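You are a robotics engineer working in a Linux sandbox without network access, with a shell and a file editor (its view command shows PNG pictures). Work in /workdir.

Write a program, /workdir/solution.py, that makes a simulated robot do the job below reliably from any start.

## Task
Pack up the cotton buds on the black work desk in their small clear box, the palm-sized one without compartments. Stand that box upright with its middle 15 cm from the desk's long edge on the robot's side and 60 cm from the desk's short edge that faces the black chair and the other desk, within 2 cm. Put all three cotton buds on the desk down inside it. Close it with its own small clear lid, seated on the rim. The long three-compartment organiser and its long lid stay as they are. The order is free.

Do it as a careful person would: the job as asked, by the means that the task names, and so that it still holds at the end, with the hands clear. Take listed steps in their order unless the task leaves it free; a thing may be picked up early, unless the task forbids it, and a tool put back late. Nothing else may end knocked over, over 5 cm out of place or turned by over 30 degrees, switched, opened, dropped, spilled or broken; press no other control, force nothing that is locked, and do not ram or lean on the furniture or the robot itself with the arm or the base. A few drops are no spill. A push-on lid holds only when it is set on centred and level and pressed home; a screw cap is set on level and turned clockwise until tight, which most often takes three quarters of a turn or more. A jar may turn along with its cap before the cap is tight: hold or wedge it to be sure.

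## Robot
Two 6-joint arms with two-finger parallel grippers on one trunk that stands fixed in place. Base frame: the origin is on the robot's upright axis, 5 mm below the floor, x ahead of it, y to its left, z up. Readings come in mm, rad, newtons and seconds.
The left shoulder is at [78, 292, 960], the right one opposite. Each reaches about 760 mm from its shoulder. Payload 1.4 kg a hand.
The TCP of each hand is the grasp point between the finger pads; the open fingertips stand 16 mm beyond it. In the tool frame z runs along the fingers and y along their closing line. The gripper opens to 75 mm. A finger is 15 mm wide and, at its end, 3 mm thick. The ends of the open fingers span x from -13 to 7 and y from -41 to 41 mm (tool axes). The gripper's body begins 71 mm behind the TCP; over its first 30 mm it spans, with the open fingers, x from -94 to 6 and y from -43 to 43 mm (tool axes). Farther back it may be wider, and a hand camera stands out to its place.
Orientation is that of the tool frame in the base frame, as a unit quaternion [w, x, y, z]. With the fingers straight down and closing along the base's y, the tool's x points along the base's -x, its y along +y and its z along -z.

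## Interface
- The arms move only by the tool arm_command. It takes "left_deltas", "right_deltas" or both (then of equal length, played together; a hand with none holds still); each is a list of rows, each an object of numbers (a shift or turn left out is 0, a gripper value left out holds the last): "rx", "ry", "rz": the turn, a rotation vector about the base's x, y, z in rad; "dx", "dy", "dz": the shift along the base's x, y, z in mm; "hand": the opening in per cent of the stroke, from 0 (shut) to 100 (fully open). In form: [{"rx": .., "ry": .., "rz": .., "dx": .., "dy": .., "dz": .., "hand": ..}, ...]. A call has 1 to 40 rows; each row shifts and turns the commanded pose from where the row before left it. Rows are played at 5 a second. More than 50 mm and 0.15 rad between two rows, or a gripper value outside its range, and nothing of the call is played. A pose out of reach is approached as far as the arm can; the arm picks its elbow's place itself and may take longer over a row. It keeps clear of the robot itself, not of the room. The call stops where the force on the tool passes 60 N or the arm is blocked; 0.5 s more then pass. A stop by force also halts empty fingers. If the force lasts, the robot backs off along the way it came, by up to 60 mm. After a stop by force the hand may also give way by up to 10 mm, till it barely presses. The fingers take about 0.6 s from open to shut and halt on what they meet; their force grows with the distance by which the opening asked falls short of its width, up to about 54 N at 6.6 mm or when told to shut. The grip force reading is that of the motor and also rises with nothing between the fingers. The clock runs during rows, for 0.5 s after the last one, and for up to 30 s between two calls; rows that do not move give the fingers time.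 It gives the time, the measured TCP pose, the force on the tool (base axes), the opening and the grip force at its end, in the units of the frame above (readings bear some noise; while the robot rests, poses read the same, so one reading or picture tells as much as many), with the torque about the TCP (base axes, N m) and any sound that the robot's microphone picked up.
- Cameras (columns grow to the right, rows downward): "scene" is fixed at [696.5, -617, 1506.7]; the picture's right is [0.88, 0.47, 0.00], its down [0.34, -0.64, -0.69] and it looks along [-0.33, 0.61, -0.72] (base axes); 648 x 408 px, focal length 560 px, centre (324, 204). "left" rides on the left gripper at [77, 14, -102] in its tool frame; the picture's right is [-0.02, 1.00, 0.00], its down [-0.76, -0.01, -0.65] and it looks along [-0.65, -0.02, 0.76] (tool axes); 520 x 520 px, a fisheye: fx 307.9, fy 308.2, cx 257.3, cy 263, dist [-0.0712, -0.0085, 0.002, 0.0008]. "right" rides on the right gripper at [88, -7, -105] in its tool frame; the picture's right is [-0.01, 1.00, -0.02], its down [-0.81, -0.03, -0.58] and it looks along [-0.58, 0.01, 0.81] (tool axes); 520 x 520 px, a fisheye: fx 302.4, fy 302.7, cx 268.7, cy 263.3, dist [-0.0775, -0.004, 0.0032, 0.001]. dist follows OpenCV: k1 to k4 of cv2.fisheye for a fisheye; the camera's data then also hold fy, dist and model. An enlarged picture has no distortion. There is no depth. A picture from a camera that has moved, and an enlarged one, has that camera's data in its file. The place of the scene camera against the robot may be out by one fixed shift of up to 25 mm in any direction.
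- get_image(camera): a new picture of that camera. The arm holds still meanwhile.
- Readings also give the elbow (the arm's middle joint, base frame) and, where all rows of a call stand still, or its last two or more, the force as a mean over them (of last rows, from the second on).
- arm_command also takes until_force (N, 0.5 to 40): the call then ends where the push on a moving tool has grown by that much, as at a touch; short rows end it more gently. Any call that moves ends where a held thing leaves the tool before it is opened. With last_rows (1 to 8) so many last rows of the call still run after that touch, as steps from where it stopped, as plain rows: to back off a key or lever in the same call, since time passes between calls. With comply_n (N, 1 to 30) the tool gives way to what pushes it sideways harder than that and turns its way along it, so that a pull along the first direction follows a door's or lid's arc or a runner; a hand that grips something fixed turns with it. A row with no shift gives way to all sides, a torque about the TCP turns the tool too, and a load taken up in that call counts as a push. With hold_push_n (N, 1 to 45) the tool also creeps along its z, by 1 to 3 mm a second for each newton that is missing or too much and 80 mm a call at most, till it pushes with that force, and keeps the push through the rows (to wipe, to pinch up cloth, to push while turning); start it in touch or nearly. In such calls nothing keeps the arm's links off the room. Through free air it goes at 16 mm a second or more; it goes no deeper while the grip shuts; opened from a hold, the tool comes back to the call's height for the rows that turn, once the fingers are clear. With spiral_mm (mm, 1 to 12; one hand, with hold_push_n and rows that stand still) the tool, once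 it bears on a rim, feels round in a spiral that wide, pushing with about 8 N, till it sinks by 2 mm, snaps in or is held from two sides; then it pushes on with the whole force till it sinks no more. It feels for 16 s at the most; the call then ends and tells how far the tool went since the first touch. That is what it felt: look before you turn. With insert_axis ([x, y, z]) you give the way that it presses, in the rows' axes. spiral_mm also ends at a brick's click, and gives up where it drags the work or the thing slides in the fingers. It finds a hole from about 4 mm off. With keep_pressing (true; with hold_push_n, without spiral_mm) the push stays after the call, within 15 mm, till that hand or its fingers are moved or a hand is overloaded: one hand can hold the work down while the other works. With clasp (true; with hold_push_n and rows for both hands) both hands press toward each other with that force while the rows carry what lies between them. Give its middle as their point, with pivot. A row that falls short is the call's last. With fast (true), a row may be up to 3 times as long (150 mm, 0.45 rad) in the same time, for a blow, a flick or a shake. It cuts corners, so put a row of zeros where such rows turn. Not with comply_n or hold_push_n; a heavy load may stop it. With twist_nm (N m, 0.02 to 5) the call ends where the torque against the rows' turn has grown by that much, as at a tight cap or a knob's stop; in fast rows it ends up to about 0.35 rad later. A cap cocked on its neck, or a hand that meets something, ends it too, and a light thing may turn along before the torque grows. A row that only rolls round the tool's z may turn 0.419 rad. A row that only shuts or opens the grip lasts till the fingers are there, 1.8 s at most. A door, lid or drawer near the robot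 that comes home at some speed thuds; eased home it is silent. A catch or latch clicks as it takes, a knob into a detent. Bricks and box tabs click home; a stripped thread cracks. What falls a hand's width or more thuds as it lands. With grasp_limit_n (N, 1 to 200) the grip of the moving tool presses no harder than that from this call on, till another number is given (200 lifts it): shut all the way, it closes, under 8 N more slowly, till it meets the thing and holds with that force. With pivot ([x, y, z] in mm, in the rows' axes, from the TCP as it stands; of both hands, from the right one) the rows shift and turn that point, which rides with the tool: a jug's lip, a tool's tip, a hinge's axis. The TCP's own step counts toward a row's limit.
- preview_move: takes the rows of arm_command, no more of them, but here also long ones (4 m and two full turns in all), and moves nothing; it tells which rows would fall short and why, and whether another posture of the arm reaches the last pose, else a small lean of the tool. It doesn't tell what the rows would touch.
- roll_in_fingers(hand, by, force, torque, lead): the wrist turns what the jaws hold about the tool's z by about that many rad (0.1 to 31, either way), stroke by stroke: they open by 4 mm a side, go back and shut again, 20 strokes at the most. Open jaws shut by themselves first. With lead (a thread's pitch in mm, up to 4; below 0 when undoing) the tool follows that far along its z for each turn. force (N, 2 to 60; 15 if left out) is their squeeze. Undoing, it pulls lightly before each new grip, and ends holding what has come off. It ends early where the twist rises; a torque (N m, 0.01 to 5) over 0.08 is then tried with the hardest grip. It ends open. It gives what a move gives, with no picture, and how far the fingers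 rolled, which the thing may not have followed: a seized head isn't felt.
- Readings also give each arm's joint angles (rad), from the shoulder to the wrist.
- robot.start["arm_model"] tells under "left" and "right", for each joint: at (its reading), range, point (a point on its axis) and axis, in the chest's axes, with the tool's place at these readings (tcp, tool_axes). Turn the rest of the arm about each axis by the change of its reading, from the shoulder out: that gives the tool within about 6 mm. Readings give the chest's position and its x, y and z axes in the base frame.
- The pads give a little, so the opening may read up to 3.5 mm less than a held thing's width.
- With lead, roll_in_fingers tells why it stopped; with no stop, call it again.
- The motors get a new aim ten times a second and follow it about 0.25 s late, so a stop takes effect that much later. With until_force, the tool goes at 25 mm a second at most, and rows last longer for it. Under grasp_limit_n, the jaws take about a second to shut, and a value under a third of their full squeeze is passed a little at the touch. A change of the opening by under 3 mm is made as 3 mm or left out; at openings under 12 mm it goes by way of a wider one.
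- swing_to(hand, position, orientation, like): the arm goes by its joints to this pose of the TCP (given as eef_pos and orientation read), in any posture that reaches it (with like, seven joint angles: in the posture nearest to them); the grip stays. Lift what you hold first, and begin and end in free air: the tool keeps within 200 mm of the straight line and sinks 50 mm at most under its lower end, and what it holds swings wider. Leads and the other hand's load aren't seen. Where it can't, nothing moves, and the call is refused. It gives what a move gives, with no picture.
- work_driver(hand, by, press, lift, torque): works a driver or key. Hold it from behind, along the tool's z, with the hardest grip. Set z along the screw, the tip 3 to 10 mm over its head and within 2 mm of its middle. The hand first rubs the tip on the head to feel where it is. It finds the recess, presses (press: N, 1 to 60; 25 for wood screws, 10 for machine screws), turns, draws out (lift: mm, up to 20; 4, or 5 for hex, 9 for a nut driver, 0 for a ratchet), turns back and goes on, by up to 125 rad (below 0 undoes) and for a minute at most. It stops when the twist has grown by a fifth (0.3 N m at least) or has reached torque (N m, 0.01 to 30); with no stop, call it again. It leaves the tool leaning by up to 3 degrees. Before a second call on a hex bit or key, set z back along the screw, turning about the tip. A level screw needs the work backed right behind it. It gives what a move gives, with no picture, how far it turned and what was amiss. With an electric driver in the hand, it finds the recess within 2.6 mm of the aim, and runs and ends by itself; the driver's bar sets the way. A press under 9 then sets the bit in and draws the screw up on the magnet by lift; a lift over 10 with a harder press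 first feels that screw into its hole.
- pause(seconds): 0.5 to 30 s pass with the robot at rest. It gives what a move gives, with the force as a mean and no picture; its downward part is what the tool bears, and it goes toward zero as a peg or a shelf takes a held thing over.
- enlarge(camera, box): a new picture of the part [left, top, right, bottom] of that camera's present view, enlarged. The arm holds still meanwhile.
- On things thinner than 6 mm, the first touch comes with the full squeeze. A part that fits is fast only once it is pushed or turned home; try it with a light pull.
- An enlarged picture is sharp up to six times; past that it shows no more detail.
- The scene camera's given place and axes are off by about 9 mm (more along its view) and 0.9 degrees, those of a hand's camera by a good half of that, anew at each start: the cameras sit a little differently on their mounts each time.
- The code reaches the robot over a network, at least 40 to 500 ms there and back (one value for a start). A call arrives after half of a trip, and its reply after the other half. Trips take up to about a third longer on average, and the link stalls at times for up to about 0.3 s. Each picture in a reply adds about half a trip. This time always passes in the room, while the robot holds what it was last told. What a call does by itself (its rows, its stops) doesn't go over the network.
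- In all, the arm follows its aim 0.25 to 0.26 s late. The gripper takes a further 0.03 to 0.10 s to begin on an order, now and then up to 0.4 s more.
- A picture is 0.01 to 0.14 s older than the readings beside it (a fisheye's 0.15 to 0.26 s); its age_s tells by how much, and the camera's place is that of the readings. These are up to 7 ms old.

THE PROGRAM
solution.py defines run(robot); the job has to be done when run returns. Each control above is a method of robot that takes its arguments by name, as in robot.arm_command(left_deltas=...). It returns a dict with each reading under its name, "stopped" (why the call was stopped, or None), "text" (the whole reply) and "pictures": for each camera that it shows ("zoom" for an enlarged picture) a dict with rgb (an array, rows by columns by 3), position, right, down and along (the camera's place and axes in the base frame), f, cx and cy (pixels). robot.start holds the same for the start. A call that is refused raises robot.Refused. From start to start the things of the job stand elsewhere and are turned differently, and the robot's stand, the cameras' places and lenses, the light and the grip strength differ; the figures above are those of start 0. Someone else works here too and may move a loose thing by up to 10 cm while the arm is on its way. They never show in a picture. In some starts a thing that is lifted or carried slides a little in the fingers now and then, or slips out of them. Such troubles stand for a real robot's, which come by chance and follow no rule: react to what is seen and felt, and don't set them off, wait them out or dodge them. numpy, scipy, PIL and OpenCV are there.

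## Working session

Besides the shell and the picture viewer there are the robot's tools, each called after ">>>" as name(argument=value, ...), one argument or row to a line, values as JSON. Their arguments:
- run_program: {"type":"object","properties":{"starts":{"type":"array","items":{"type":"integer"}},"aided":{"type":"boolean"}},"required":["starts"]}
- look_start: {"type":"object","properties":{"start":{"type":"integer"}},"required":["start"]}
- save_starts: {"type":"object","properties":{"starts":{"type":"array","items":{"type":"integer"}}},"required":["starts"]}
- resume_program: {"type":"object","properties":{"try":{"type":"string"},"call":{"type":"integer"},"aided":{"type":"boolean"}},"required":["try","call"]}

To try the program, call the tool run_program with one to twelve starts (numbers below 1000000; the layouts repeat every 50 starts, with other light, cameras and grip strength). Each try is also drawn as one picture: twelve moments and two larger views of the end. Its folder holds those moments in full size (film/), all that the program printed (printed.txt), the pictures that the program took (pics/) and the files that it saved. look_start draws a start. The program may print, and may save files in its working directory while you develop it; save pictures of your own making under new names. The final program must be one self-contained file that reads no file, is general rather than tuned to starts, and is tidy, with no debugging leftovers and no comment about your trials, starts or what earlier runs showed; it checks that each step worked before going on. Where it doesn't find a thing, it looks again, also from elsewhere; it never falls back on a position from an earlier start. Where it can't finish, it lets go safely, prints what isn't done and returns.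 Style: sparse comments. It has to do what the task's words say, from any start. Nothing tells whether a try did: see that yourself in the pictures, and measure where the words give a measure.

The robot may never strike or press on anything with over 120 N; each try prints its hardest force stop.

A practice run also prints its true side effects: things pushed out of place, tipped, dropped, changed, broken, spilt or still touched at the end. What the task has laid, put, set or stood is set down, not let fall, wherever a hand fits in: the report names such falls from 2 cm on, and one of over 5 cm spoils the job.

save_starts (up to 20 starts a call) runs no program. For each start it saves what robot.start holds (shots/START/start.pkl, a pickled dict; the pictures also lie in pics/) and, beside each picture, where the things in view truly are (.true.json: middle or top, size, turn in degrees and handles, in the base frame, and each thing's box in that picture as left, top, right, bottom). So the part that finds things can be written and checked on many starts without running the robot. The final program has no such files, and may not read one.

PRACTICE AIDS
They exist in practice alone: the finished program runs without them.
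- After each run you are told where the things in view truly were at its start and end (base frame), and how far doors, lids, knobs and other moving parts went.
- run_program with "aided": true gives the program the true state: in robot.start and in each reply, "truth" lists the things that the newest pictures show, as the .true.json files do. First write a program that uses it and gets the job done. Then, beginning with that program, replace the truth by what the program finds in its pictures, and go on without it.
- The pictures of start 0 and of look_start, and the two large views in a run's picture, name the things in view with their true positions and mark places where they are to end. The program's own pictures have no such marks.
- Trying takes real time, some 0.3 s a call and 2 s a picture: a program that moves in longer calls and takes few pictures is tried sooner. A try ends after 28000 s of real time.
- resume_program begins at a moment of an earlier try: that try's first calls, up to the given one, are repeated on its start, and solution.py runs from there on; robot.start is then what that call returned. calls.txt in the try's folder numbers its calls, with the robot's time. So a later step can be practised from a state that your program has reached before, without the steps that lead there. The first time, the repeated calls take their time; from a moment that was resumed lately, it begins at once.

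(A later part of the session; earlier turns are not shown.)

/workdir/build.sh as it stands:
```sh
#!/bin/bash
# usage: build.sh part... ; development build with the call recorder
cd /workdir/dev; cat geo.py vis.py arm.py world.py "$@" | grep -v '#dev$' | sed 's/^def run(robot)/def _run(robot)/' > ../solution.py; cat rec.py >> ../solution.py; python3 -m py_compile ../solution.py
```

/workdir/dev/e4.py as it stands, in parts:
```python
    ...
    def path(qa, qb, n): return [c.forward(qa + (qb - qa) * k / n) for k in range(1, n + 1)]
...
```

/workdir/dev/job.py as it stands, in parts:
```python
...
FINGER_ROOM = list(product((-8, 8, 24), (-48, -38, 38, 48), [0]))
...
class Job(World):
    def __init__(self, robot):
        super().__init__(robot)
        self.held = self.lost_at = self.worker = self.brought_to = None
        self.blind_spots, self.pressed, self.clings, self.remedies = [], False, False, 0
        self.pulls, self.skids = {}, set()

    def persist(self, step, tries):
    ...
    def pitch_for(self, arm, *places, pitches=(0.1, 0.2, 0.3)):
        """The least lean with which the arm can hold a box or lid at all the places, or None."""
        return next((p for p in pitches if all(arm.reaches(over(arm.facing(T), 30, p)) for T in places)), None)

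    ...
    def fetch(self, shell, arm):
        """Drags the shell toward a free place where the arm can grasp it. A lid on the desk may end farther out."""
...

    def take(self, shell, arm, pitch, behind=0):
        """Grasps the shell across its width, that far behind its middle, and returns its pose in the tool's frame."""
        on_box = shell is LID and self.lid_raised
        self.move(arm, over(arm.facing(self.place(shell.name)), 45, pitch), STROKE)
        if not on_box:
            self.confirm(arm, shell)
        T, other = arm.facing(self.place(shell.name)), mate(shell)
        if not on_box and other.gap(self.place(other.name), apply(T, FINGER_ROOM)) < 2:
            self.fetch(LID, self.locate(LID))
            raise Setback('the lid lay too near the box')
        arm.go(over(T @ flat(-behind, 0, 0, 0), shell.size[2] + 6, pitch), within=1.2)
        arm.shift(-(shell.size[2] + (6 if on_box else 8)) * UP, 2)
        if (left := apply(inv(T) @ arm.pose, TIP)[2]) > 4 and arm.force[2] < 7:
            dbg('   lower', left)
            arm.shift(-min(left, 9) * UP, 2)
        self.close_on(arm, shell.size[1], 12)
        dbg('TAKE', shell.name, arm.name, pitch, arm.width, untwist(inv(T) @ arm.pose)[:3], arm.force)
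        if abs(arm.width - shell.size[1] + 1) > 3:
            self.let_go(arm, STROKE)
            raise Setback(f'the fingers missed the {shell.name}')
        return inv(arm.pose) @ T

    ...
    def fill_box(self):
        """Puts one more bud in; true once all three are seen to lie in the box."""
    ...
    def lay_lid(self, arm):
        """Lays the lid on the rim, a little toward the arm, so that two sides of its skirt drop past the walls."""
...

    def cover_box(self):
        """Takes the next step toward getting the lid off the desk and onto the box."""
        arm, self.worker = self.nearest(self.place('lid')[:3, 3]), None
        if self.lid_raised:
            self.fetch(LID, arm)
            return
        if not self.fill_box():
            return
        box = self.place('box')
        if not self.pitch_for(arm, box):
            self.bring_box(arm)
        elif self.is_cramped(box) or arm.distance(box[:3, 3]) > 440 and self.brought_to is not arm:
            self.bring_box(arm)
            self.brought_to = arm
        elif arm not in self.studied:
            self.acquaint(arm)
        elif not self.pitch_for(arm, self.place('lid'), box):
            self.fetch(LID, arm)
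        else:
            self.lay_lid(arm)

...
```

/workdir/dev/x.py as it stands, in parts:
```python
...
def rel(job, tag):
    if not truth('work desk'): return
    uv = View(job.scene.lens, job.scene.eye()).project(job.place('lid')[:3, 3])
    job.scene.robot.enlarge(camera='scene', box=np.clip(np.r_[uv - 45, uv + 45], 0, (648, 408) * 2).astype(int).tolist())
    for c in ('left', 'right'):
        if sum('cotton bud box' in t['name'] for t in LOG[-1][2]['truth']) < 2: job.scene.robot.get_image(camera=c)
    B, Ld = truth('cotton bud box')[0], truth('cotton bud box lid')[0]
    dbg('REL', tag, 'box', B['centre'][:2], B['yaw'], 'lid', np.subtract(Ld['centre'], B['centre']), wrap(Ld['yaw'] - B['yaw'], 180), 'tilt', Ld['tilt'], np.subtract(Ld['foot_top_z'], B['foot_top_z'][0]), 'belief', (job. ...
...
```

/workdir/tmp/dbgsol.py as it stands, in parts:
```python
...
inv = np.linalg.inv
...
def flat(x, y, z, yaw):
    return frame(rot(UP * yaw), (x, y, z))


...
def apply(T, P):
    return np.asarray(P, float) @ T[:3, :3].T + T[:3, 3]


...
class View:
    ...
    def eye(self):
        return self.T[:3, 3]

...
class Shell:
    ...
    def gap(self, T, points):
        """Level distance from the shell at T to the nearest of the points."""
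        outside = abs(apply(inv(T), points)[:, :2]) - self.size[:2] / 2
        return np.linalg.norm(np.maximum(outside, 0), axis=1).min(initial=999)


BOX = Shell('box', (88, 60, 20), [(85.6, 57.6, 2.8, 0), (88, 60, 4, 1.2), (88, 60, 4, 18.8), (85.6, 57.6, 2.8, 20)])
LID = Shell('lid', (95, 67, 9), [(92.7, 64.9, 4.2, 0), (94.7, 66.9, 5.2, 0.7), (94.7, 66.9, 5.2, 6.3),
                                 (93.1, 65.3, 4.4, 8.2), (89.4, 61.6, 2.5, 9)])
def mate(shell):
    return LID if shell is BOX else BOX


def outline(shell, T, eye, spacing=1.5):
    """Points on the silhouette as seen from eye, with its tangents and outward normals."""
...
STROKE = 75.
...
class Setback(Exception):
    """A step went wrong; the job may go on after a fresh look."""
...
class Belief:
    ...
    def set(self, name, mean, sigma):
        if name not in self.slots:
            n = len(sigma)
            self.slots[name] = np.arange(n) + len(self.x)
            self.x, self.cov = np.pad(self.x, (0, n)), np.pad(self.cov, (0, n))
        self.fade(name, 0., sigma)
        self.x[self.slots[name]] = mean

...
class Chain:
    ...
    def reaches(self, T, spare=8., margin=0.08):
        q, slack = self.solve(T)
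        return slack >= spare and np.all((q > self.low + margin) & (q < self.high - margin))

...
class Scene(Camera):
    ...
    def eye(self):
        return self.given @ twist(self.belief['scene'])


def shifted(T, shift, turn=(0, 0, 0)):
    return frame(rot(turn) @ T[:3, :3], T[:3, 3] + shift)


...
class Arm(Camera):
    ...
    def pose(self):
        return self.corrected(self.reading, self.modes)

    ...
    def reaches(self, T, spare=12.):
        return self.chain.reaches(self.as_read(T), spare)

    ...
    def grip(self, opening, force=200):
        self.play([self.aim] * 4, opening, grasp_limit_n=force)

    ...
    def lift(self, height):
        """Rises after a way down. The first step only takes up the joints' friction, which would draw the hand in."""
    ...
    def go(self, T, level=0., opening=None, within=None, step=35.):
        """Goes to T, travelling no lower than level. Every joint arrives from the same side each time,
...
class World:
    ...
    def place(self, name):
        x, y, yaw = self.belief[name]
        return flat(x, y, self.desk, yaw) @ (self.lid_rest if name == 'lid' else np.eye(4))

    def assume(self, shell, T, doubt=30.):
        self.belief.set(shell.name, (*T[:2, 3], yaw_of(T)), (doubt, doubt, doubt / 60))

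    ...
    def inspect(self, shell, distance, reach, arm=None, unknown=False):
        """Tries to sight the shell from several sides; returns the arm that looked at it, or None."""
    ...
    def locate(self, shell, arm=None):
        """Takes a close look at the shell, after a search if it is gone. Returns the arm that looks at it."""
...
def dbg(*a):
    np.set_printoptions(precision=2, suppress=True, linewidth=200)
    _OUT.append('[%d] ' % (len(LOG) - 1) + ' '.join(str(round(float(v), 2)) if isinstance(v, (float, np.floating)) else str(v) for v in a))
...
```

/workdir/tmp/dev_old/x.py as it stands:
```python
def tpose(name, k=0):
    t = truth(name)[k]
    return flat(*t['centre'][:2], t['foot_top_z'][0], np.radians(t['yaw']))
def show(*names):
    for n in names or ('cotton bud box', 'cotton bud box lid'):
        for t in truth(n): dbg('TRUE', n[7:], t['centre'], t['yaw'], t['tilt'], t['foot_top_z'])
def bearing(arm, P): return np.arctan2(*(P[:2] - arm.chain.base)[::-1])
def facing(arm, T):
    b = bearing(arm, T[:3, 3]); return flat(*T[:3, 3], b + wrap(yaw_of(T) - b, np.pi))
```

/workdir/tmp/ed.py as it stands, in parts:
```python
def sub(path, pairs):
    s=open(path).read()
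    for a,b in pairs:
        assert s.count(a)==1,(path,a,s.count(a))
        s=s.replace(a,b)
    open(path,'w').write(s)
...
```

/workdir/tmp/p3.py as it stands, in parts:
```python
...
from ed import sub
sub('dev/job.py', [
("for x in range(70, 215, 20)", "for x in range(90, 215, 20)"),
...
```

View /workdir/tmp/a.png

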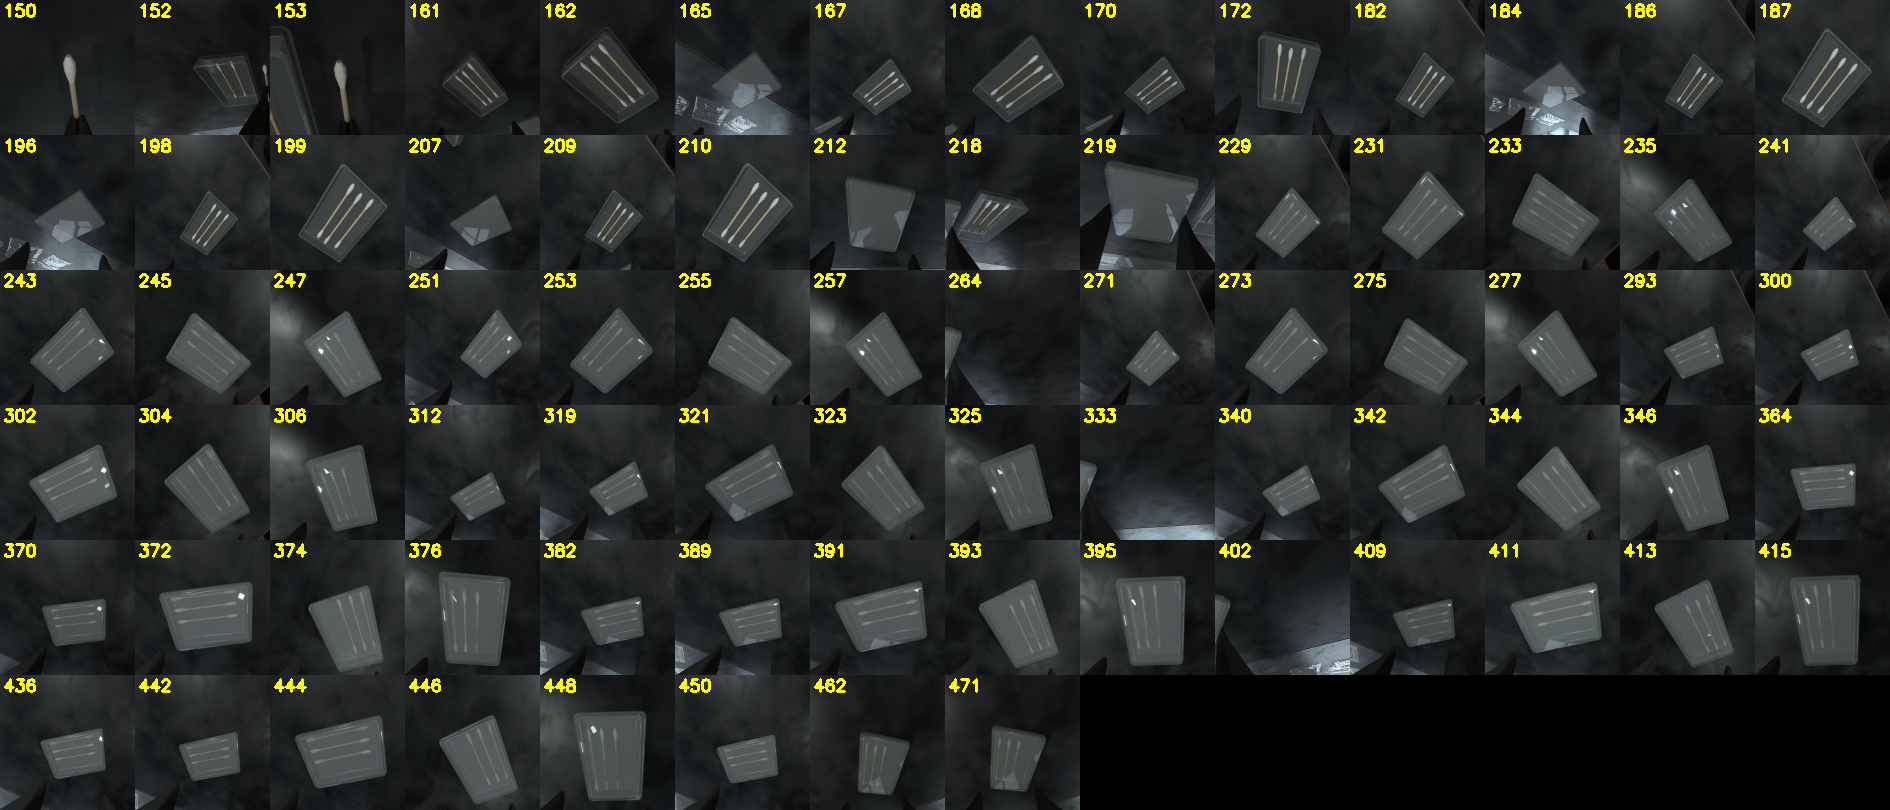

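```bash
cd /workdir && cp -r dev dev_140 && cat tmp/ed.py && python3 - <<'EOF'
import sys; sys.path.insert(0,'tmp')
from ed import sub
sub('dev/job.py',[
("        self.pulls, self.skids = {}, set()\n", "        self.pulls, self.skids, self.hooked = {}, set(), False\n"),
('''    def take(self, shell, arm, pitch, behind=0):''','''    def has_room(self, shell, arm):
        """Whether the open fingers clear the other shell when they take this one."""
        T, other = arm.facing(self.place(shell.name)), mate(shell)
        return other.gap(self.place(other.name), apply(T, FINGER_ROOM)) >= 2

    def take(self, shell, arm, pitch, behind=0):'''),
('''        T, other = arm.facing(self.place(shell.name)), mate(shell)
        if not on_box and other.gap(self.place(other.name), apply(T, FINGER_ROOM)) < 2:
            self.fetch(LID, self.locate(LID))
            raise Setback('the lid lay too near the box')
''','''            if not self.has_room(shell, arm):
                self.fetch(LID, self.locate(LID))
                raise Setback('the lid lay too near the box')
        T = arm.facing(self.place(shell.name))
'''),
('''    def cover_box(self):''','''    def clear_rim(self, arm):
        """Lifts or drags off a lid that leans on the box. If it is hooked on the rim, a drag takes the box along."""
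        seen = self.inspect(BOX, 230, 40, arm, True)
        lid, box = self.place('lid'), self.place('box')
        hooked, self.hooked = self.hooked, False
        dbg('LEANS', bool(seen), self.pitch_for(arm, lid, box), hooked, self.has_room(LID, arm), arm in self.studied)
        if self.pitch_for(arm, lid, box) and (hooked or seen and self.has_room(LID, arm)):
            self.lay_lid(arm)
            return
        self.fetch(LID, arm)
        if not self.inspect(BOX, 190, 15, arm, True):
            self.hooked = True
            self.assume(BOX, shifted(box, (self.place('lid') - lid)[:3, 3]))
            self.inspect(BOX, 280, 55, arm, True)

    def cover_box(self):'''),
('''        if self.lid_raised:
            self.fetch(LID, arm)
            return
        if not self.fill_box():''','''        if self.lid_raised:
            self.clear_rim(arm)
            return
        if not self.fill_box():'''),
])
EOF
cat > dev/t_drop.py <<'EOF'
_approach, _fill = Job.approach_box, Job.fill_box
_drops = [3]
def _drop(self, arm, grasp, ahead, aside, height):
    box = _approach(self, arm, grasp, ahead, aside, height)
    if aside == 84 and _drops[0]:
        _drops[0] -= 1
        g = np.random.default_rng(int(abs(box[0, 3]) * 1000) + _drops[0])
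        for _ in range(200):
            a = g.uniform(-np.pi, np.pi); yaw = g.uniform(-.6, .6); d = np.array([np.cos(a), np.sin(a)])
            out = next(r for r in range(20, 150) if BOX.gap(np.eye(4), apply(flat(*(r * d), 0, yaw), outline(LID, np.eye(4), np.array([0, 0, 500.]))[0])) > 0)
            S = flat(*((out - g.uniform(5, 26)) * d), 28, yaw)
            if arm.reaches(box @ S @ inv(grasp)) and (inv(self.place('corner')) @ box @ S)[0, 3] > 50: break
        arm.go(box @ S @ inv(grasp), arm.pose[2, 3] + 16)
        arm.grip(STROKE)
        dbg('DROP', S[:2, 3], yaw * 57); rel(self, 'DROPPED')
        arm.lift(30); arm.grip(0)
        raise Setback('dropped')
    return box
def _nofill(self):
    self.locate(BOX)
    return True
Job.approach_box, Job.fill_box, Job.place_box = _drop, _nofill, lambda s: True
_persist = Job.persist
Job.persist = lambda s, step, tries: _persist(s, step, tries + 10)
EOF
./build.sh x.py job.py t_drop.py
```

```text
def sub(path, pairs):
    s=open(path).read()
    for a,b in pairs:
        assert s.count(a)==1,(path,a,s.count(a))
        s=s.replace(a,b)
    open(path,'w').write(s)
def swap(path,a,b,new):
    s=open(path).read(); i=s.index(a); j=s.index(b,i) if b else len(s); open(path,'w').write(s[:i]+new+s[j:])
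```

>>> run_program(
  starts=[2001,2004,2008,2011,2016,2019,2022,2025,2034,2039],
  aided=true,
)

```text
start 2001: the program ran to its end; ended at 1104 s after 381 calls; force stops 0; side effects: none; picture: runs/143_start2001/film.png
truly, at the start (base frame, mm): cotton bud box middle [401.0, -124.0, 768.0], turned -3.0 degrees; work desk top [652.0, 47.0, 758.0], turned -91.0 degrees; cotton bud middle [428.0, 196.0, 760.0], turned -139.0 degrees; cotton bud middle [357.0, -3.0, 760.0], turned 64.0 degrees; cotton bud middle [586.0, 70.0, 760.0], turned 91.0 degrees; cotton bud box lid middle [582.0, -150.0, 763.0], turned 29.0 degrees; practice tile middle [559.0, 397.0, 763.0], turned -18.0 degrees; nail sticker sheet middle [658.0, -317.0, 759.0], its own corners [[635.0, -363.0, 758.0], [696.0, -352.0, 758.0], [681.0, -271.0, 758.0], [620.0, -283.0, 758.0]], 100% lying open
truly, at the end (base frame, mm): cotton bud box middle [472.0, -318.0, 768.0], turned -85.0 degrees; work desk top [652.0, 47.0, 758.0], turned -91.0 degrees; cotton bud middle [428.0, 196.0, 760.0], turned -139.0 degrees; cotton bud middle [357.0, -3.0, 760.0], turned 64.0 degrees; cotton bud middle [586.0, 70.0, 760.0], turned 91.0 degrees; cotton bud box lid middle [407.0, -317.0, 763.0], turned -84.0 degrees; practice tile middle [559.0, 397.0, 763.0], turned -18.0 degrees; sixty second key middle [616.0, 502.0, 848.0], slid to -0.0 (shut 0.0, open 2.0); thirty second key middle [617.0, 586.0, 848.0], slid to -0.0 (shut 0.0, open 2.0); nail lamp middle [651.0, 544.0, 803.0], turned -91.0 degrees
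truly, parts that move: sixty second key slides from 0 (shut) to 2 (open) mm: -0 at the start, -0 to -0 on the way, -0 at the end; thirty second key slides from 0 (shut) to 2 (open) mm: -0 at the start, -0 to -0 on the way, -0 at the end
VERDICT goal [  30. -359.] buds 0 lid [-65.   1.  -5.] 0 setbacks 10 sets 0 presses 1

start 2004: the program ran to its end; ended at 988 s after 345 calls; force stops 0; side effects: none; picture: runs/143_start2004/film.png
truly, at the start (base frame, mm): cotton bud box middle [416.0, -318.0, 758.0], turned -1.0 degrees; work desk top [682.0, 13.0, 748.0], turned -94.0 degrees; cotton bud middle [376.0, 94.0, 750.0], turned 142.0 degrees; cotton bud middle [397.0, -155.0, 750.0], turned -81.0 degrees; cotton bud middle [591.0, 96.0, 750.0], turned 161.0 degrees; cotton bud box lid middle [589.0, -108.0, 752.0], turned 150.0 degrees; nail sticker sheet middle [668.0, -352.0, 748.0], its own corners [[643.0, -396.0, 748.0], [704.0, -388.0, 748.0], [694.0, -307.0, 748.0], [632.0, -315.0, 748.0]], 100% lying open; black bead pouch middle [761.0, -294.0, 755.0]
truly, at the end (base frame, mm): cotton bud box middle [531.0, -309.0, 758.0], turned -21.0 degrees; work desk top [682.0, 13.0, 748.0], turned -94.0 degrees; cotton bud middle [376.0, 94.0, 750.0], turned 142.0 degrees; cotton bud middle [397.0, -155.0, 750.0], turned -81.0 degrees; cotton bud middle [591.0, 96.0, 750.0], turned 161.0 degrees; cotton bud box lid middle [531.0, -309.0, 767.0], turned 159.0 degrees; sixty second key middle [671.0, 469.0, 838.0], slid to -0.0 (shut 0.0, open 2.0); thirty second key middle [676.0, 553.0, 838.0], slid to -0.0 (shut 0.0, open 2.0)
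truly, parts that move: sixty second key slides from 0 (shut) to 2 (open) mm: -0 at the start, -0 to -0 on the way, -0 at the end; thirty second key slides from 0 (shut) to 2 (open) mm: -0 at the start, -0 to -0 on the way, -0 at the end
VERDICT goal [  59. -327.] buds 0 lid [0. 0. 9.] 0 setbacks 9 sets 1 presses 2

start 2008: the program ran to its end; ended at 1843 s after 563 calls; force stops 0; side effects: none; picture: runs/143_start2008/film.png
truly, at the start (base frame, mm): cotton bud box middle [441.0, -249.0, 758.0], turned 0.0 degrees; work desk top [706.0, 50.0, 748.0], turned -89.0 degrees; cotton bud middle [407.0, 234.0, 750.0], turned -3.0 degrees; cotton bud middle [435.0, -169.0, 750.0], turned -131.0 degrees; cotton bud middle [684.0, 153.0, 750.0], turned -81.0 degrees; cotton bud box lid middle [670.0, -28.0, 753.0], turned -104.0 degrees
truly, at the end (base frame, mm): cotton bud box middle [453.0, -203.0, 758.0], turned 39.0 degrees; work desk top [706.0, 50.0, 748.0], turned -89.0 degrees; cotton bud middle [407.0, 234.0, 750.0], turned -3.0 degrees; cotton bud middle [435.0, -168.0, 750.0], turned -131.0 degrees; cotton bud middle [684.0, 153.0, 750.0], turned -81.0 degrees; cotton bud box lid middle [503.0, -353.0, 753.0], turned -140.0 degrees; sixty second key middle [662.0, 504.0, 838.0], slid to -0.0 (shut 0.0, open 2.0); thirty second key middle [661.0, 588.0, 838.0], slid to -0.0 (shut 0.0, open 2.0)
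truly, parts that move: sixty second key slides from 0 (shut) to 2 (open) mm: -0 at the start, -0 to -0 on the way, -0 at the end; thirty second key slides from 0 (shut) to 2 (open) mm: -0 at the start, -0 to -0 on the way, -0 at the end
Stopped, as the lid was lost from sight. Not done: closing the box; standing the box at its place
VERDICT goal [ -43. -239.] buds 0 lid [  50. -150.   -5.] 0 setbacks 29 sets 0 presses 0

start 2011: the program ran to its end; ended at 1313 s after 466 calls; force stops 0; side effects: none; picture: runs/143_start2011/film.png
truly, at the start (base frame, mm): cotton bud box middle [520.0, -109.0, 770.0], turned -4.0 degrees; work desk top [716.0, 99.0, 760.0], turned -88.0 degrees; cotton bud middle [403.0, 184.0, 762.0], turned 33.0 degrees; cotton bud middle [418.0, 4.0, 762.0], turned -152.0 degrees; cotton bud middle [473.0, 293.0, 762.0], turned 95.0 degrees; cotton bud box lid middle [632.0, 102.0, 764.0], turned 156.0 degrees
truly, at the end (base frame, mm): cotton bud box middle [552.0, 212.0, 770.0], turned -16.0 degrees; work desk top [716.0, 99.0, 760.0], turned -88.0 degrees; cotton bud middle [423.0, 174.0, 762.0], turned 23.0 degrees; cotton bud middle [418.0, 6.0, 762.0], turned -153.0 degrees; cotton bud middle [474.0, 298.0, 762.0], turned 96.0 degrees; cotton bud box lid middle [552.0, 212.0, 779.0], turned 164.0 degrees; practice tile middle [624.0, 423.0, 765.0], turned 42.0 degrees; sixty second key middle [662.0, 552.0, 850.0], slid to -0.0 (shut 0.0, open 2.0)
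truly, parts that move: sixty second key slides from 0 (shut) to 2 (open) mm: -0 at the start, -0 to -0 on the way, -0 at the end; thirty second key slides from 0 (shut) to 2 (open) mm: -0 at the start, -0 to -0 on the way, -0 at the end
VERDICT goal [ 46. 130.] buds 0 lid [0. 0. 9.] 0 setbacks 6 sets 2 presses 1

start 2016: the program ran to its end; ended at 969 s after 350 calls; force stops 0; side effects: none; picture: runs/143_start2016/film.png
truly, at the start (base frame, mm): cotton bud box middle [462.0, -169.0, 769.0], turned -1.0 degrees; work desk top [697.0, 145.0, 759.0], turned -86.0 degrees; cotton bud middle [403.0, 328.0, 761.0], turned 38.0 degrees; cotton bud middle [376.0, 91.0, 761.0], turned -75.0 degrees; cotton bud middle [608.0, 137.0, 761.0], turned 154.0 degrees; cotton bud box lid middle [524.0, -73.0, 764.0], turned 94.0 degrees
truly, at the end (base frame, mm): cotton bud box middle [490.0, -144.0, 769.0], turned -58.0 degrees; work desk top [697.0, 145.0, 759.0], turned -86.0 degrees; cotton bud middle [403.0, 328.0, 761.0], turned 38.0 degrees; cotton bud middle [376.0, 91.0, 761.0], turned -75.0 degrees; cotton bud middle [608.0, 137.0, 761.0], turned 154.0 degrees; cotton bud box lid middle [490.0, -144.0, 779.0], turned -58.0 degrees; sixty second key middle [625.0, 595.0, 849.0], slid to -0.0 (shut 0.0, open 2.0); practice tile middle [612.0, 443.0, 764.0], turned -18.0 degrees; thirty second key middle [618.0, 679.0, 849.0], slid to -0.0 (shut 0.0, open 2.0)
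truly, parts that move: sixty second key slides from 0 (shut) to 2 (open) mm: -0 at the start, -0 to -0 on the way, -0 at the end; thirty second key slides from 0 (shut) to 2 (open) mm: -0 at the start, -0 to -0 on the way, -0 at the end
VERDICT goal [   2. -264.] buds 0 lid [ 0.  0. 10.] 0 setbacks 5 sets 1 presses 4

start 2019: the program ran to its end; ended at 734 s after 287 calls; force stops 0; side effects: none; picture: runs/143_start2019/film.png
truly, at the start (base frame, mm): cotton bud box middle [441.0, -55.0, 768.0], turned 6.0 degrees; work desk top [696.0, 48.0, 758.0], turned -89.0 degrees; cotton bud middle [363.0, 189.0, 760.0], turned -132.0 degrees; cotton bud middle [369.0, 2.0, 760.0], turned -15.0 degrees; cotton bud middle [580.0, 159.0, 760.0], turned -103.0 degrees; cotton bud box lid middle [596.0, -133.0, 763.0], turned -51.0 degrees; practice tile middle [627.0, 330.0, 763.0], turned -28.0 degrees
truly, at the end (base frame, mm): cotton bud box middle [509.0, -149.0, 768.0], turned 0.0 degrees; work desk top [696.0, 48.0, 758.0], turned -89.0 degrees; cotton bud middle [363.0, 189.0, 760.0], turned -132.0 degrees; cotton bud middle [369.0, 2.0, 760.0], turned -15.0 degrees; cotton bud middle [580.0, 159.0, 760.0], turned -103.0 degrees; cotton bud box lid middle [509.0, -148.0, 778.0], turned 0.0 degrees; sixty second key middle [647.0, 502.0, 848.0], slid to -0.0 (shut 0.0, open 2.0); thirty second key middle [645.0, 586.0, 848.0], slid to -0.0 (shut 0.0, open 2.0); practice tile middle [627.0, 330.0, 763.0], turned -28.0 degrees; nail lamp middle [680.0, 545.0, 803.0], turned -89.0 degrees
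truly, parts that move: sixty second key slides from 0 (shut) to 2 (open) mm: -0 at the start, -0 to -0 on the way, -0 at the end; thirty second key slides from 0 (shut) to 2 (open) mm: -0 at the start, -0 to -0 on the way, -0 at the end
VERDICT goal [  23. -183.] buds 0 lid [ 0.  1. 10.] 0 setbacks 3 sets 1 presses 1

start 2022: the program ran to its end; ended at 886 s after 347 calls; force stops 0; side effects: none; picture: runs/143_start2022/film.png
truly, at the start (base frame, mm): cotton bud box middle [439.0, -20.0, 762.0], turned -4.0 degrees; work desk top [720.0, 57.0, 752.0], turned -90.0 degrees; cotton bud middle [573.0, 230.0, 754.0], turned 45.0 degrees; cotton bud middle [509.0, -61.0, 754.0], turned 90.0 degrees; cotton bud middle [465.0, 264.0, 754.0], turned 101.0 degrees; cotton bud box lid middle [596.0, -145.0, 757.0], turned 66.0 degrees
truly, at the end (base frame, mm): cotton bud box middle [491.0, -132.0, 762.0], turned -66.0 degrees; work desk top [720.0, 57.0, 752.0], turned -90.0 degrees; cotton bud middle [573.0, 230.0, 754.0], turned 45.0 degrees; cotton bud middle [510.0, -60.0, 754.0], turned 92.0 degrees; cotton bud middle [465.0, 264.0, 754.0], turned 101.0 degrees; cotton bud box lid middle [491.0, -132.0, 772.0], turned -66.0 degrees; sixty second key middle [682.0, 512.0, 842.0], slid to -0.0 (shut 0.0, open 2.0); practice tile middle [643.0, 389.0, 757.0], turned 17.0 degrees; thirty second key middle [682.0, 596.0, 842.0], slid to -0.0 (shut 0.0, open 2.0)
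truly, parts that move: sixty second key slides from 0 (shut) to 2 (open) mm: -0 at the start, -0 to -0 on the way, -0 at the end; thirty second key slides from 0 (shut) to 2 (open) mm: -0 at the start, -0 to -0 on the way, -0 at the end
VERDICT goal [ -19. -179.] buds 0 lid [ 0.  0. 10.] 0 setbacks 6 sets 1 presses 3

start 2025: the program ran to its end; ended at 897 s after 301 calls; force stops 0; side effects: none; picture: runs/143_start2025/film.png
truly, at the start (base frame, mm): cotton bud box middle [502.0, -128.0, 756.0], turned 1.0 degrees; work desk top [727.0, 146.0, 746.0], turned -87.0 degrees; cotton bud middle [378.0, 334.0, 748.0], turned -91.0 degrees; cotton bud middle [430.0, 154.0, 748.0], turned 67.0 degrees; cotton bud middle [645.0, 189.0, 748.0], turned 137.0 degrees; cotton bud box lid middle [704.0, 41.0, 750.0], turned 129.0 degrees; practice tile middle [631.0, 431.0, 751.0], turned -52.0 degrees
truly, at the end (base frame, mm): cotton bud box middle [499.0, 215.0, 756.0], turned 15.0 degrees; work desk top [727.0, 146.0, 746.0], turned -87.0 degrees; cotton bud middle [378.0, 334.0, 748.0], turned -91.0 degrees; cotton bud middle [431.0, 128.0, 748.0], turned -1.0 degrees; cotton bud middle [645.0, 189.0, 748.0], turned 137.0 degrees; cotton bud box lid middle [499.0, 215.0, 765.0], turned -165.0 degrees; practice tile middle [631.0, 431.0, 751.0], turned -52.0 degrees; sixty second key middle [662.0, 598.0, 836.0], slid to -0.0 (shut 0.0, open 2.0)
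truly, parts that move: sixty second key slides from 0 (shut) to 2 (open) mm: -0 at the start, -0 to -0 on the way, -0 at the end
VERDICT goal [-19.  90.] buds 0 lid [0. 0. 9.] 0 setbacks 3 sets 1 presses 1

start 2034: the program ran to its end; ended at 1800 s after 559 calls; force stops 0; side effects: none; picture: runs/143_start2034/film.png
truly, at the start (base frame, mm): cotton bud box middle [425.0, -51.0, 752.0], turned 7.0 degrees; work desk top [685.0, 58.0, 742.0], turned -86.0 degrees; cotton bud middle [406.0, 164.0, 744.0], turned 176.0 degrees; cotton bud middle [391.0, 63.0, 744.0], turned -81.0 degrees; cotton bud middle [550.0, 259.0, 744.0], turned 77.0 degrees; cotton bud box lid middle [535.0, -170.0, 746.0], turned 60.0 degrees
truly, at the end (base frame, mm): cotton bud box middle [449.0, -32.0, 752.0], turned 2.0 degrees; work desk top [685.0, 58.0, 742.0], turned -86.0 degrees; cotton bud middle [405.0, 172.0, 744.0], turned 162.0 degrees; cotton bud middle [378.0, 161.0, 744.0], turned -63.0 degrees; cotton bud middle [550.0, 259.0, 744.0], turned 77.0 degrees; cotton bud box lid middle [449.0, -33.0, 761.0], turned 2.0 degrees; sixty second key middle [616.0, 509.0, 832.0], slid to -0.0 (shut 0.0, open 2.0); thirty second key middle [611.0, 592.0, 832.0], slid to -0.0 (shut 0.0, open 2.0); nail lamp middle [647.0, 553.0, 787.0], turned -86.0 degrees; practice tile middle [656.0, 383.0, 747.0], turned 12.0 degrees
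truly, parts that move: sixty second key slides from 0 (shut) to 2 (open) mm: -0 at the start, -0 to -0 on the way, -0 at the end; thirty second key slides from 0 (shut) to 2 (open) mm: -0 at the start, -0 to -0 on the way, -0 at the end
VERDICT goal [-27. -65.] buds 0 lid [ 0. -1.  9.] 0 setbacks 12 sets 1 presses 2

start 2039: the program ran to its end; ended at 1757 s after 603 calls; force stops 0; side effects: none; picture: runs/143_start2039/film.png
truly, at the start (base frame, mm): cotton bud box middle [404.0, -245.0, 757.0], turned 6.0 degrees; work desk top [705.0, 62.0, 747.0], turned -89.0 degrees; cotton bud middle [494.0, 201.0, 749.0], turned -171.0 degrees; cotton bud middle [406.0, -43.0, 749.0], turned 101.0 degrees; cotton bud middle [595.0, 244.0, 749.0], turned 104.0 degrees; cotton bud box lid middle [602.0, -139.0, 752.0], turned 163.0 degrees
truly, at the end (base frame, mm): cotton bud box middle [476.0, -312.0, 757.0], turned 1.0 degrees; work desk top [705.0, 62.0, 747.0], turned -89.0 degrees; cotton bud middle [494.0, 201.0, 749.0], turned -171.0 degrees; cotton bud middle [406.0, -43.0, 749.0], turned 101.0 degrees; cotton bud middle [595.0, 244.0, 749.0], turned 104.0 degrees; cotton bud box lid middle [533.0, -364.0, 762.0], turned -166.0 degrees; practice tile middle [616.0, 403.0, 752.0], turned -10.0 degrees; sixty second key middle [658.0, 515.0, 837.0], slid to -0.0 (shut 0.0, open 2.0)
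truly, parts that move: sixty second key slides from 0 (shut) to 2 (open) mm: -0 at the start, -0 to -0 on the way, -0 at the end; thirty second key slides from 0 (shut) to 2 (open) mm: -0 at the start, -0 to -0 on the way, -0 at the end
Stopped, as the lid was lost from sight. Not done: closing the box; standing the box at its place
VERDICT goal [ -19. -360.] buds 0 lid [ 57. -52.   5.] 18 setbacks 19 sets 0 presses 0
```

```bash
cd /workdir && cp dev/tidy140.py solution.py; for s in 2001 2008 2039; do echo "=== $s"; grep -E "\] (DROP|REL|LEANS|SETBACK|TAKE|DRAG|LIE|ON |HELD|BRING|TRUE)" runs/143_start$s/dbg.txt | awk '/DROP/{f=1} f' | cut -c1-175 | awk '{k=$0; sub(/^\[[0-9]+\] /,"",k); if (k!=p) print; p=k}' | head -75; done
```

```text
=== 2001
[65] DROP [51.26 51.09] -22.79
[66] REL DROPPED box [401.0, -124.0] -3.0 lid [48. 46.  5.] -19.0 tilt 18 [ 0. 30.] belief [133. -71.]
[68] SETBACK dropped
[89] LEANS True 0.2 False False True
[89] DRAG right 0.1 0.0 [451.65 -90.31] [439.34 -54.37] 0
[97] TRUE bud box [384.0, -73.0, 768.0] -23.0 0 [758.0, 778.0]
[97] TRUE bud box lid [446.0, -46.0, 773.0] -43.0 18 [758.0, 788.0]
[105] LEANS True None False False True
[105] DRAG right 0.1 0.0 [437.13 -32.91] [ 480.2  -121.83] 0
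[114] TRUE bud box [436.0, -177.0, 768.0] -16.0 0 [758.0, 778.0]
[114] TRUE bud box lid [494.0, -129.0, 773.0] -16.0 18 [758.0, 787.0]
[126] LEANS True 0.2 True False True
[132] TAKE lid right 0.2 0.0 [ 4.23  2.72 24.15] [-1.8 -0.3  3.9]
[134] SETBACK the fingers missed the lid
[138] LEANS True 0.2 False False True
[138] DRAG right 0.1 0.0 [ 488.42 -164.38] [481.52 -95.12] 0
[149] TRUE bud box [421.0, -94.0, 768.0] -48.0 0 [758.0, 778.0]
[149] TRUE bud box lid [495.0, -87.0, 773.0] -62.0 18 [758.0, 788.0]
[161] LEANS True None True False True
[161] DRAG right 0.1 0.0 [491.63 -72.32] [ 495.81 -171.03] 0
[172] TRUE bud box [429.0, -208.0, 768.0] -59.0 0 [758.0, 778.0]
[172] TRUE bud box lid [507.0, -182.0, 773.0] -28.0 18 [758.0, 788.0]
[184] LEANS True 0.3 True True True
[189] TAKE lid right 0.3 0.0 [-0.57  6.59 19.49] [-0.6 -0.4  4.1]
[191] SETBACK the fingers missed the lid
[200] TAKE lid right 0.1 66.6 [ 1.08 -0.94 17.79] [3.3 0.4 4.4]
[205] DROP [17.84 61.19] -6.37
[206] REL DROPPED box [407.0, -223.0] -59.0 lid [71. 19. -5.] -4.0 tilt 0 [0. 9.] belief [17. -2.]
[208] SETBACK dropped
[227] DRAG right 0.1 0.0 [ 469.49 -213.24] [ 492.56 -172.06] 0
[233] TRUE bud box [407.0, -223.0, 768.0] -59.0 0 [758.0, 778.0]
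[233] TRUE bud box lid [503.0, -167.0, 763.0] -62.0 0 [758.0, 767.0]
[233] SETBACK the lid lay too near the box
[242] TAKE lid right 0.1 66.6 [ 0.43  1.23 17.81] [-0.4  0.5  4.4]
[247] DROP [-10.65 -60.44] -9.97
[248] REL DROPPED box [407.0, -223.0] -59.0 lid [-56. -18.   5.] -8.0 tilt 18 [ 0. 30.] belief [150.  76.]
[250] SETBACK dropped
[271] LEANS True 0.1 False False True
[271] DRAG right 0.1 0.0 [ 341.14 -228.32] [ 399.73 -307.88] 0
[283] TRUE bud box [470.0, -316.0, 768.0] -80.0 0 [758.0, 778.0]
[283] TRUE bud box lid [409.0, -316.0, 773.0] -87.0 18 [758.0, 788.0]
[295] LEANS True 0.1 True False True
[299] TAKE lid right 0.1 0.0 [-0.16 -1.87 17.63] [-0.8  0.   1.6]
[301] SETBACK the fingers missed the lid
[311] LIE 4.22 15.32 [-0.81  1.89 56.96]
[316] TAKE lid right 0.1 2.2 [-0.8  -1.22 14.29] [-0.9  0.7  1.7]
[318] SETBACK the fingers missed the lid
[326] LIE 1.3 17.66 [ 0.63 -0.13 57.  ]
[333] REL PRESSED box [472.0, -318.0] -85.0 lid [-65.   1.  -5.] 1.0 tilt 0 [0. 9.] belief [-5.  8.]
[341] SETBACK the lid was lost from sight
[379] LIE 1.6 12.81 [-0.36 -0.69 56.99]
=== 2008
[90] DROP [ 10.35 -58.72] 33.37
[91] REL DROPPED box [484.0, -303.0] -1.0 lid [ 24. -81.  -5.] 11.0 tilt 0 [0. 9.] belief [ 21. 288.]
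[93] SETBACK dropped
[118] DRAG right 0.1 0.0 [ 499.64 -393.63] [ 512.98 -370.85] 0
[128] TRUE bud box [484.0, -302.0, 758.0] 0.0 0 [748.0, 768.0]
[128] TRUE bud box lid [522.0, -367.0, 753.0] -170.0 0 [748.0, 757.0]
[128] SETBACK the lid lay too near the box
[136] DRAG right 0.1 0.0 [ 534.78 -369.19] [ 513.33 -362.77] 0
[144] TRUE bud box [483.0, -299.0, 758.0] 3.0 0 [748.0, 768.0]
[144] TRUE bud box lid [504.0, -365.0, 753.0] -171.0 0 [748.0, 757.0]
[144] SETBACK the lid lay too near the box
[152] LIE 23.99 14.46 [10.91  5.33 55.69]
[156] TAKE lid right 0.1 2.6 [ 4.19  1.13 17.05] [1.1 0.9 1.3]
[158] SETBACK the fingers missed the lid
[186] SETBACK the lid was lost from sight
[228] LIE 25.25 9.73 [  3.73 -17.88  53.99]
[242] SETBACK the lid was lost from sight
[312] LIE 22.28 7.42 [  3.26 -15.96  54.62]
[317] TAKE lid right 0.1 2.6 [ 5.2  -8.03 16.65] [ 2.2 -0.4  2.9]
[319] SETBACK the fingers missed the lid
[333] SETBACK the lid was lost from sight
[403] LIE 25.32 9.95 [  3.24 -18.61  53.78]
[408] REL NUDGE box [472.0, -277.0] 37.0 lid [ 33. -68.  -5.] 13.0 tilt 0 [0. 9.] belief [-24.  73.]
[412] LEANS True 0.1 False True True
[417] TAKE lid right 0.1 59.5 [ 3.57 -3.07 20.51] [4.6 1.7 5.2]
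[419] SETBACK the fingers missed the lid
[429] DRAG right 0.1 0.0 [ 475.82 -289.86] [ 448.71 -194.85] 0
[435] TRUE bud box [453.0, -203.0, 758.0] 39.0 0 [748.0, 768.0]
[435] TRUE bud box lid [503.0, -353.0, 753.0] -140.0 0 [748.0, 757.0]
[435] SETBACK the lid lay too near the box
[449] SETBACK the lid was lost from sight
=== 2039
[78] DROP [-10.63  74.82] 28.51
[79] REL DROPPED box [456.0, -299.0] 6.0 lid [-18.  76.   5.] 25.0 tilt 12 [ 0. 30.] belief [143.  69.]
[81] SETBACK dropped
[102] LEANS True 0.1 False False True
[102] DRAG right 0.1 0.0 [ 437.12 -238.55] [ 439.93 -188.05] 0
[109] TRUE bud box [456.0, -299.0, 757.0] 6.0 0 [747.0, 767.0]
[109] TRUE bud box lid [442.0, -183.0, 752.0] -152.0 0 [747.0, 756.0]
[121] TAKE lid right 0.1 66.6 [ 1.57 -1.97 18.27] [0.2 0.6 4.5]
[126] DROP [ -3.38 -52.6 ] -3.05
[127] REL DROPPED box [456.0, -299.0] 6.0 lid [ -1. -54.   5.] -12.0 tilt 18 [ 0. 30.] belief [-14. 170.]
[129] SETBACK dropped
[150] LEANS True 0.1 False False True
[150] DRAG right 0.1 0.0 [ 450.39 -366.13] [ 457.85 -346.07] 0
[156] TRUE bud box [468.0, -285.0, 757.0] 3.0 0 [747.0, 767.0]
[156] TRUE bud box lid [464.0, -337.0, 762.0] 171.0 18 [747.0, 777.0]
[162] LEANS True 0.1 False False True
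[162] DRAG right 0.1 0.0 [ 463.98 -323.03] [ 463.46 -338.97] 0
[173] TRUE bud box [468.0, -286.0, 757.0] 3.0 0 [747.0, 767.0]
[173] TRUE bud box lid [464.0, -340.0, 762.0] 171.0 18 [747.0, 777.0]
[179] LEANS True 0.1 False False True
[179] DRAG right 0.1 0.0 [ 450.9  -344.23] [ 469.65 -337.53] 0
[190] TRUE bud box [489.0, -283.0, 757.0] 3.0 0 [747.0, 767.0]
[190] TRUE bud box lid [484.0, -337.0, 762.0] 169.0 18 [747.0, 777.0]
[196] LEANS True 0.1 False False True
[196] DRAG right 0.1 0.0 [ 496.05 -330.46] [ 455.93 -347.79] 0
[205] TRUE bud box [473.0, -280.0, 757.0] 4.0 0 [747.0, 767.0]
[205] TRUE bud box lid [464.0, -339.0, 762.0] 171.0 18 [747.0, 777.0]
[211] LEANS True 0.1 False False True
[211] DRAG right 0.1 0.0 [ 474.92 -329.7 ] [ 454.31 -344.98] 0
[220] TRUE bud box [464.0, -279.0, 757.0] 5.0 0 [747.0, 767.0]
[220] TRUE bud box lid [454.0, -340.0, 762.0] 172.0 18 [747.0, 777.0]
[226] LEANS True 0.1 False False True
[226] DRAG right 0.1 0.0 [ 462.79 -329.13] [ 451.93 -342.48] 0
[238] TRUE bud box [463.0, -279.0, 757.0] 6.0 0 [747.0, 767.0]
[238] TRUE bud box lid [453.0, -342.0, 762.0] 172.0 18 [747.0, 777.0]
[244] LEANS True 0.1 False False True
[244] DRAG right 0.1 0.0 [ 488.85 -300.28] [ 478.44 -312.32] 0
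[251] TRUE bud box [466.0, -290.0, 757.0] -2.0 0 [747.0, 767.0]
[251] TRUE bud box lid [452.0, -347.0, 762.0] 171.0 18 [747.0, 777.0]
[257] LEANS True 0.1 False False True
[257] DRAG right 0.1 0.0 [ 391.9  -386.19] [ 406.96 -379.16] 0
[265] TRUE bud box [466.0, -290.0, 757.0] -1.0 0 [747.0, 767.0]
[265] TRUE bud box lid [451.0, -356.0, 762.0] 160.0 18 [747.0, 777.0]
[271] LEANS True 0.1 False False True
[271] DRAG right 0.1 0.0 [ 471.32 -410.34] [ 462.96 -387.7 ] 0
[283] TRUE bud box [466.0, -289.0, 757.0] -2.0 0 [747.0, 767.0]
[283] TRUE bud box lid [450.0, -345.0, 762.0] 168.0 18 [747.0, 777.0]
[289] LEANS True 0.1 False False True
[289] DRAG right 0.1 0.0 [ 396.33 -314.23] [ 409.54 -321.9 ] 0
[296] TRUE bud box [508.0, -284.0, 757.0] 17.0 0 [747.0, 767.0]
[296] TRUE bud box lid [451.0, -355.0, 762.0] 169.0 18 [747.0, 776.0]
[304] LEANS True 0.1 False False True
[304] DRAG right 0.1 0.0 [ 472.99 -404.25] [ 464.14 -383.48] 0
[317] TRUE bud box [508.0, -284.0, 757.0] 16.0 0 [747.0, 767.0]
[317] TRUE bud box lid [449.0, -342.0, 762.0] 174.0 19 [747.0, 777.0]
[323] LEANS True 0.1 False False True
[323] DRAG right 0.1 0.0 [ 450.25 -390.39] [ 447.55 -325.45] 0
[337] TRUE bud box [513.0, -265.0, 757.0] 6.0 0 [747.0, 767.0]
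[337] TRUE bud box lid [453.0, -282.0, 765.0] 165.0 14 [747.0, 783.0]
[347] LIE 26.9 12.59 [-11.09  -7.65  55.36]
[353] TAKE lid right 0.1 66.6 [-0.12 -1.05 17.19] [-1.4  1.5  1.8]
[358] DROP [ 34.   -69.92] -26.62
[359] REL DROPPED box [513.0, -266.0] 6.0 lid [ 40. -70.   5.] -22.0 tilt 12 [ 0. 30.] belief [-99.  53.]
[361] SETBACK dropped
[374] SETBACK the lid was lost from sight
[384] LEANS True 0.1 False False True
[384] DRAG right 0.1 0.0 [ 533.54 -245.7 ] [ 491.79 -295.51] 0
[393] TRUE bud box [476.0, -312.0, 757.0] 1.0 0 [747.0, 767.0]
[393] TRUE bud box lid [533.0, -364.0, 762.0] -166.0 18 [747.0, 777.0]
[415] SETBACK the lid was lost from sight
```

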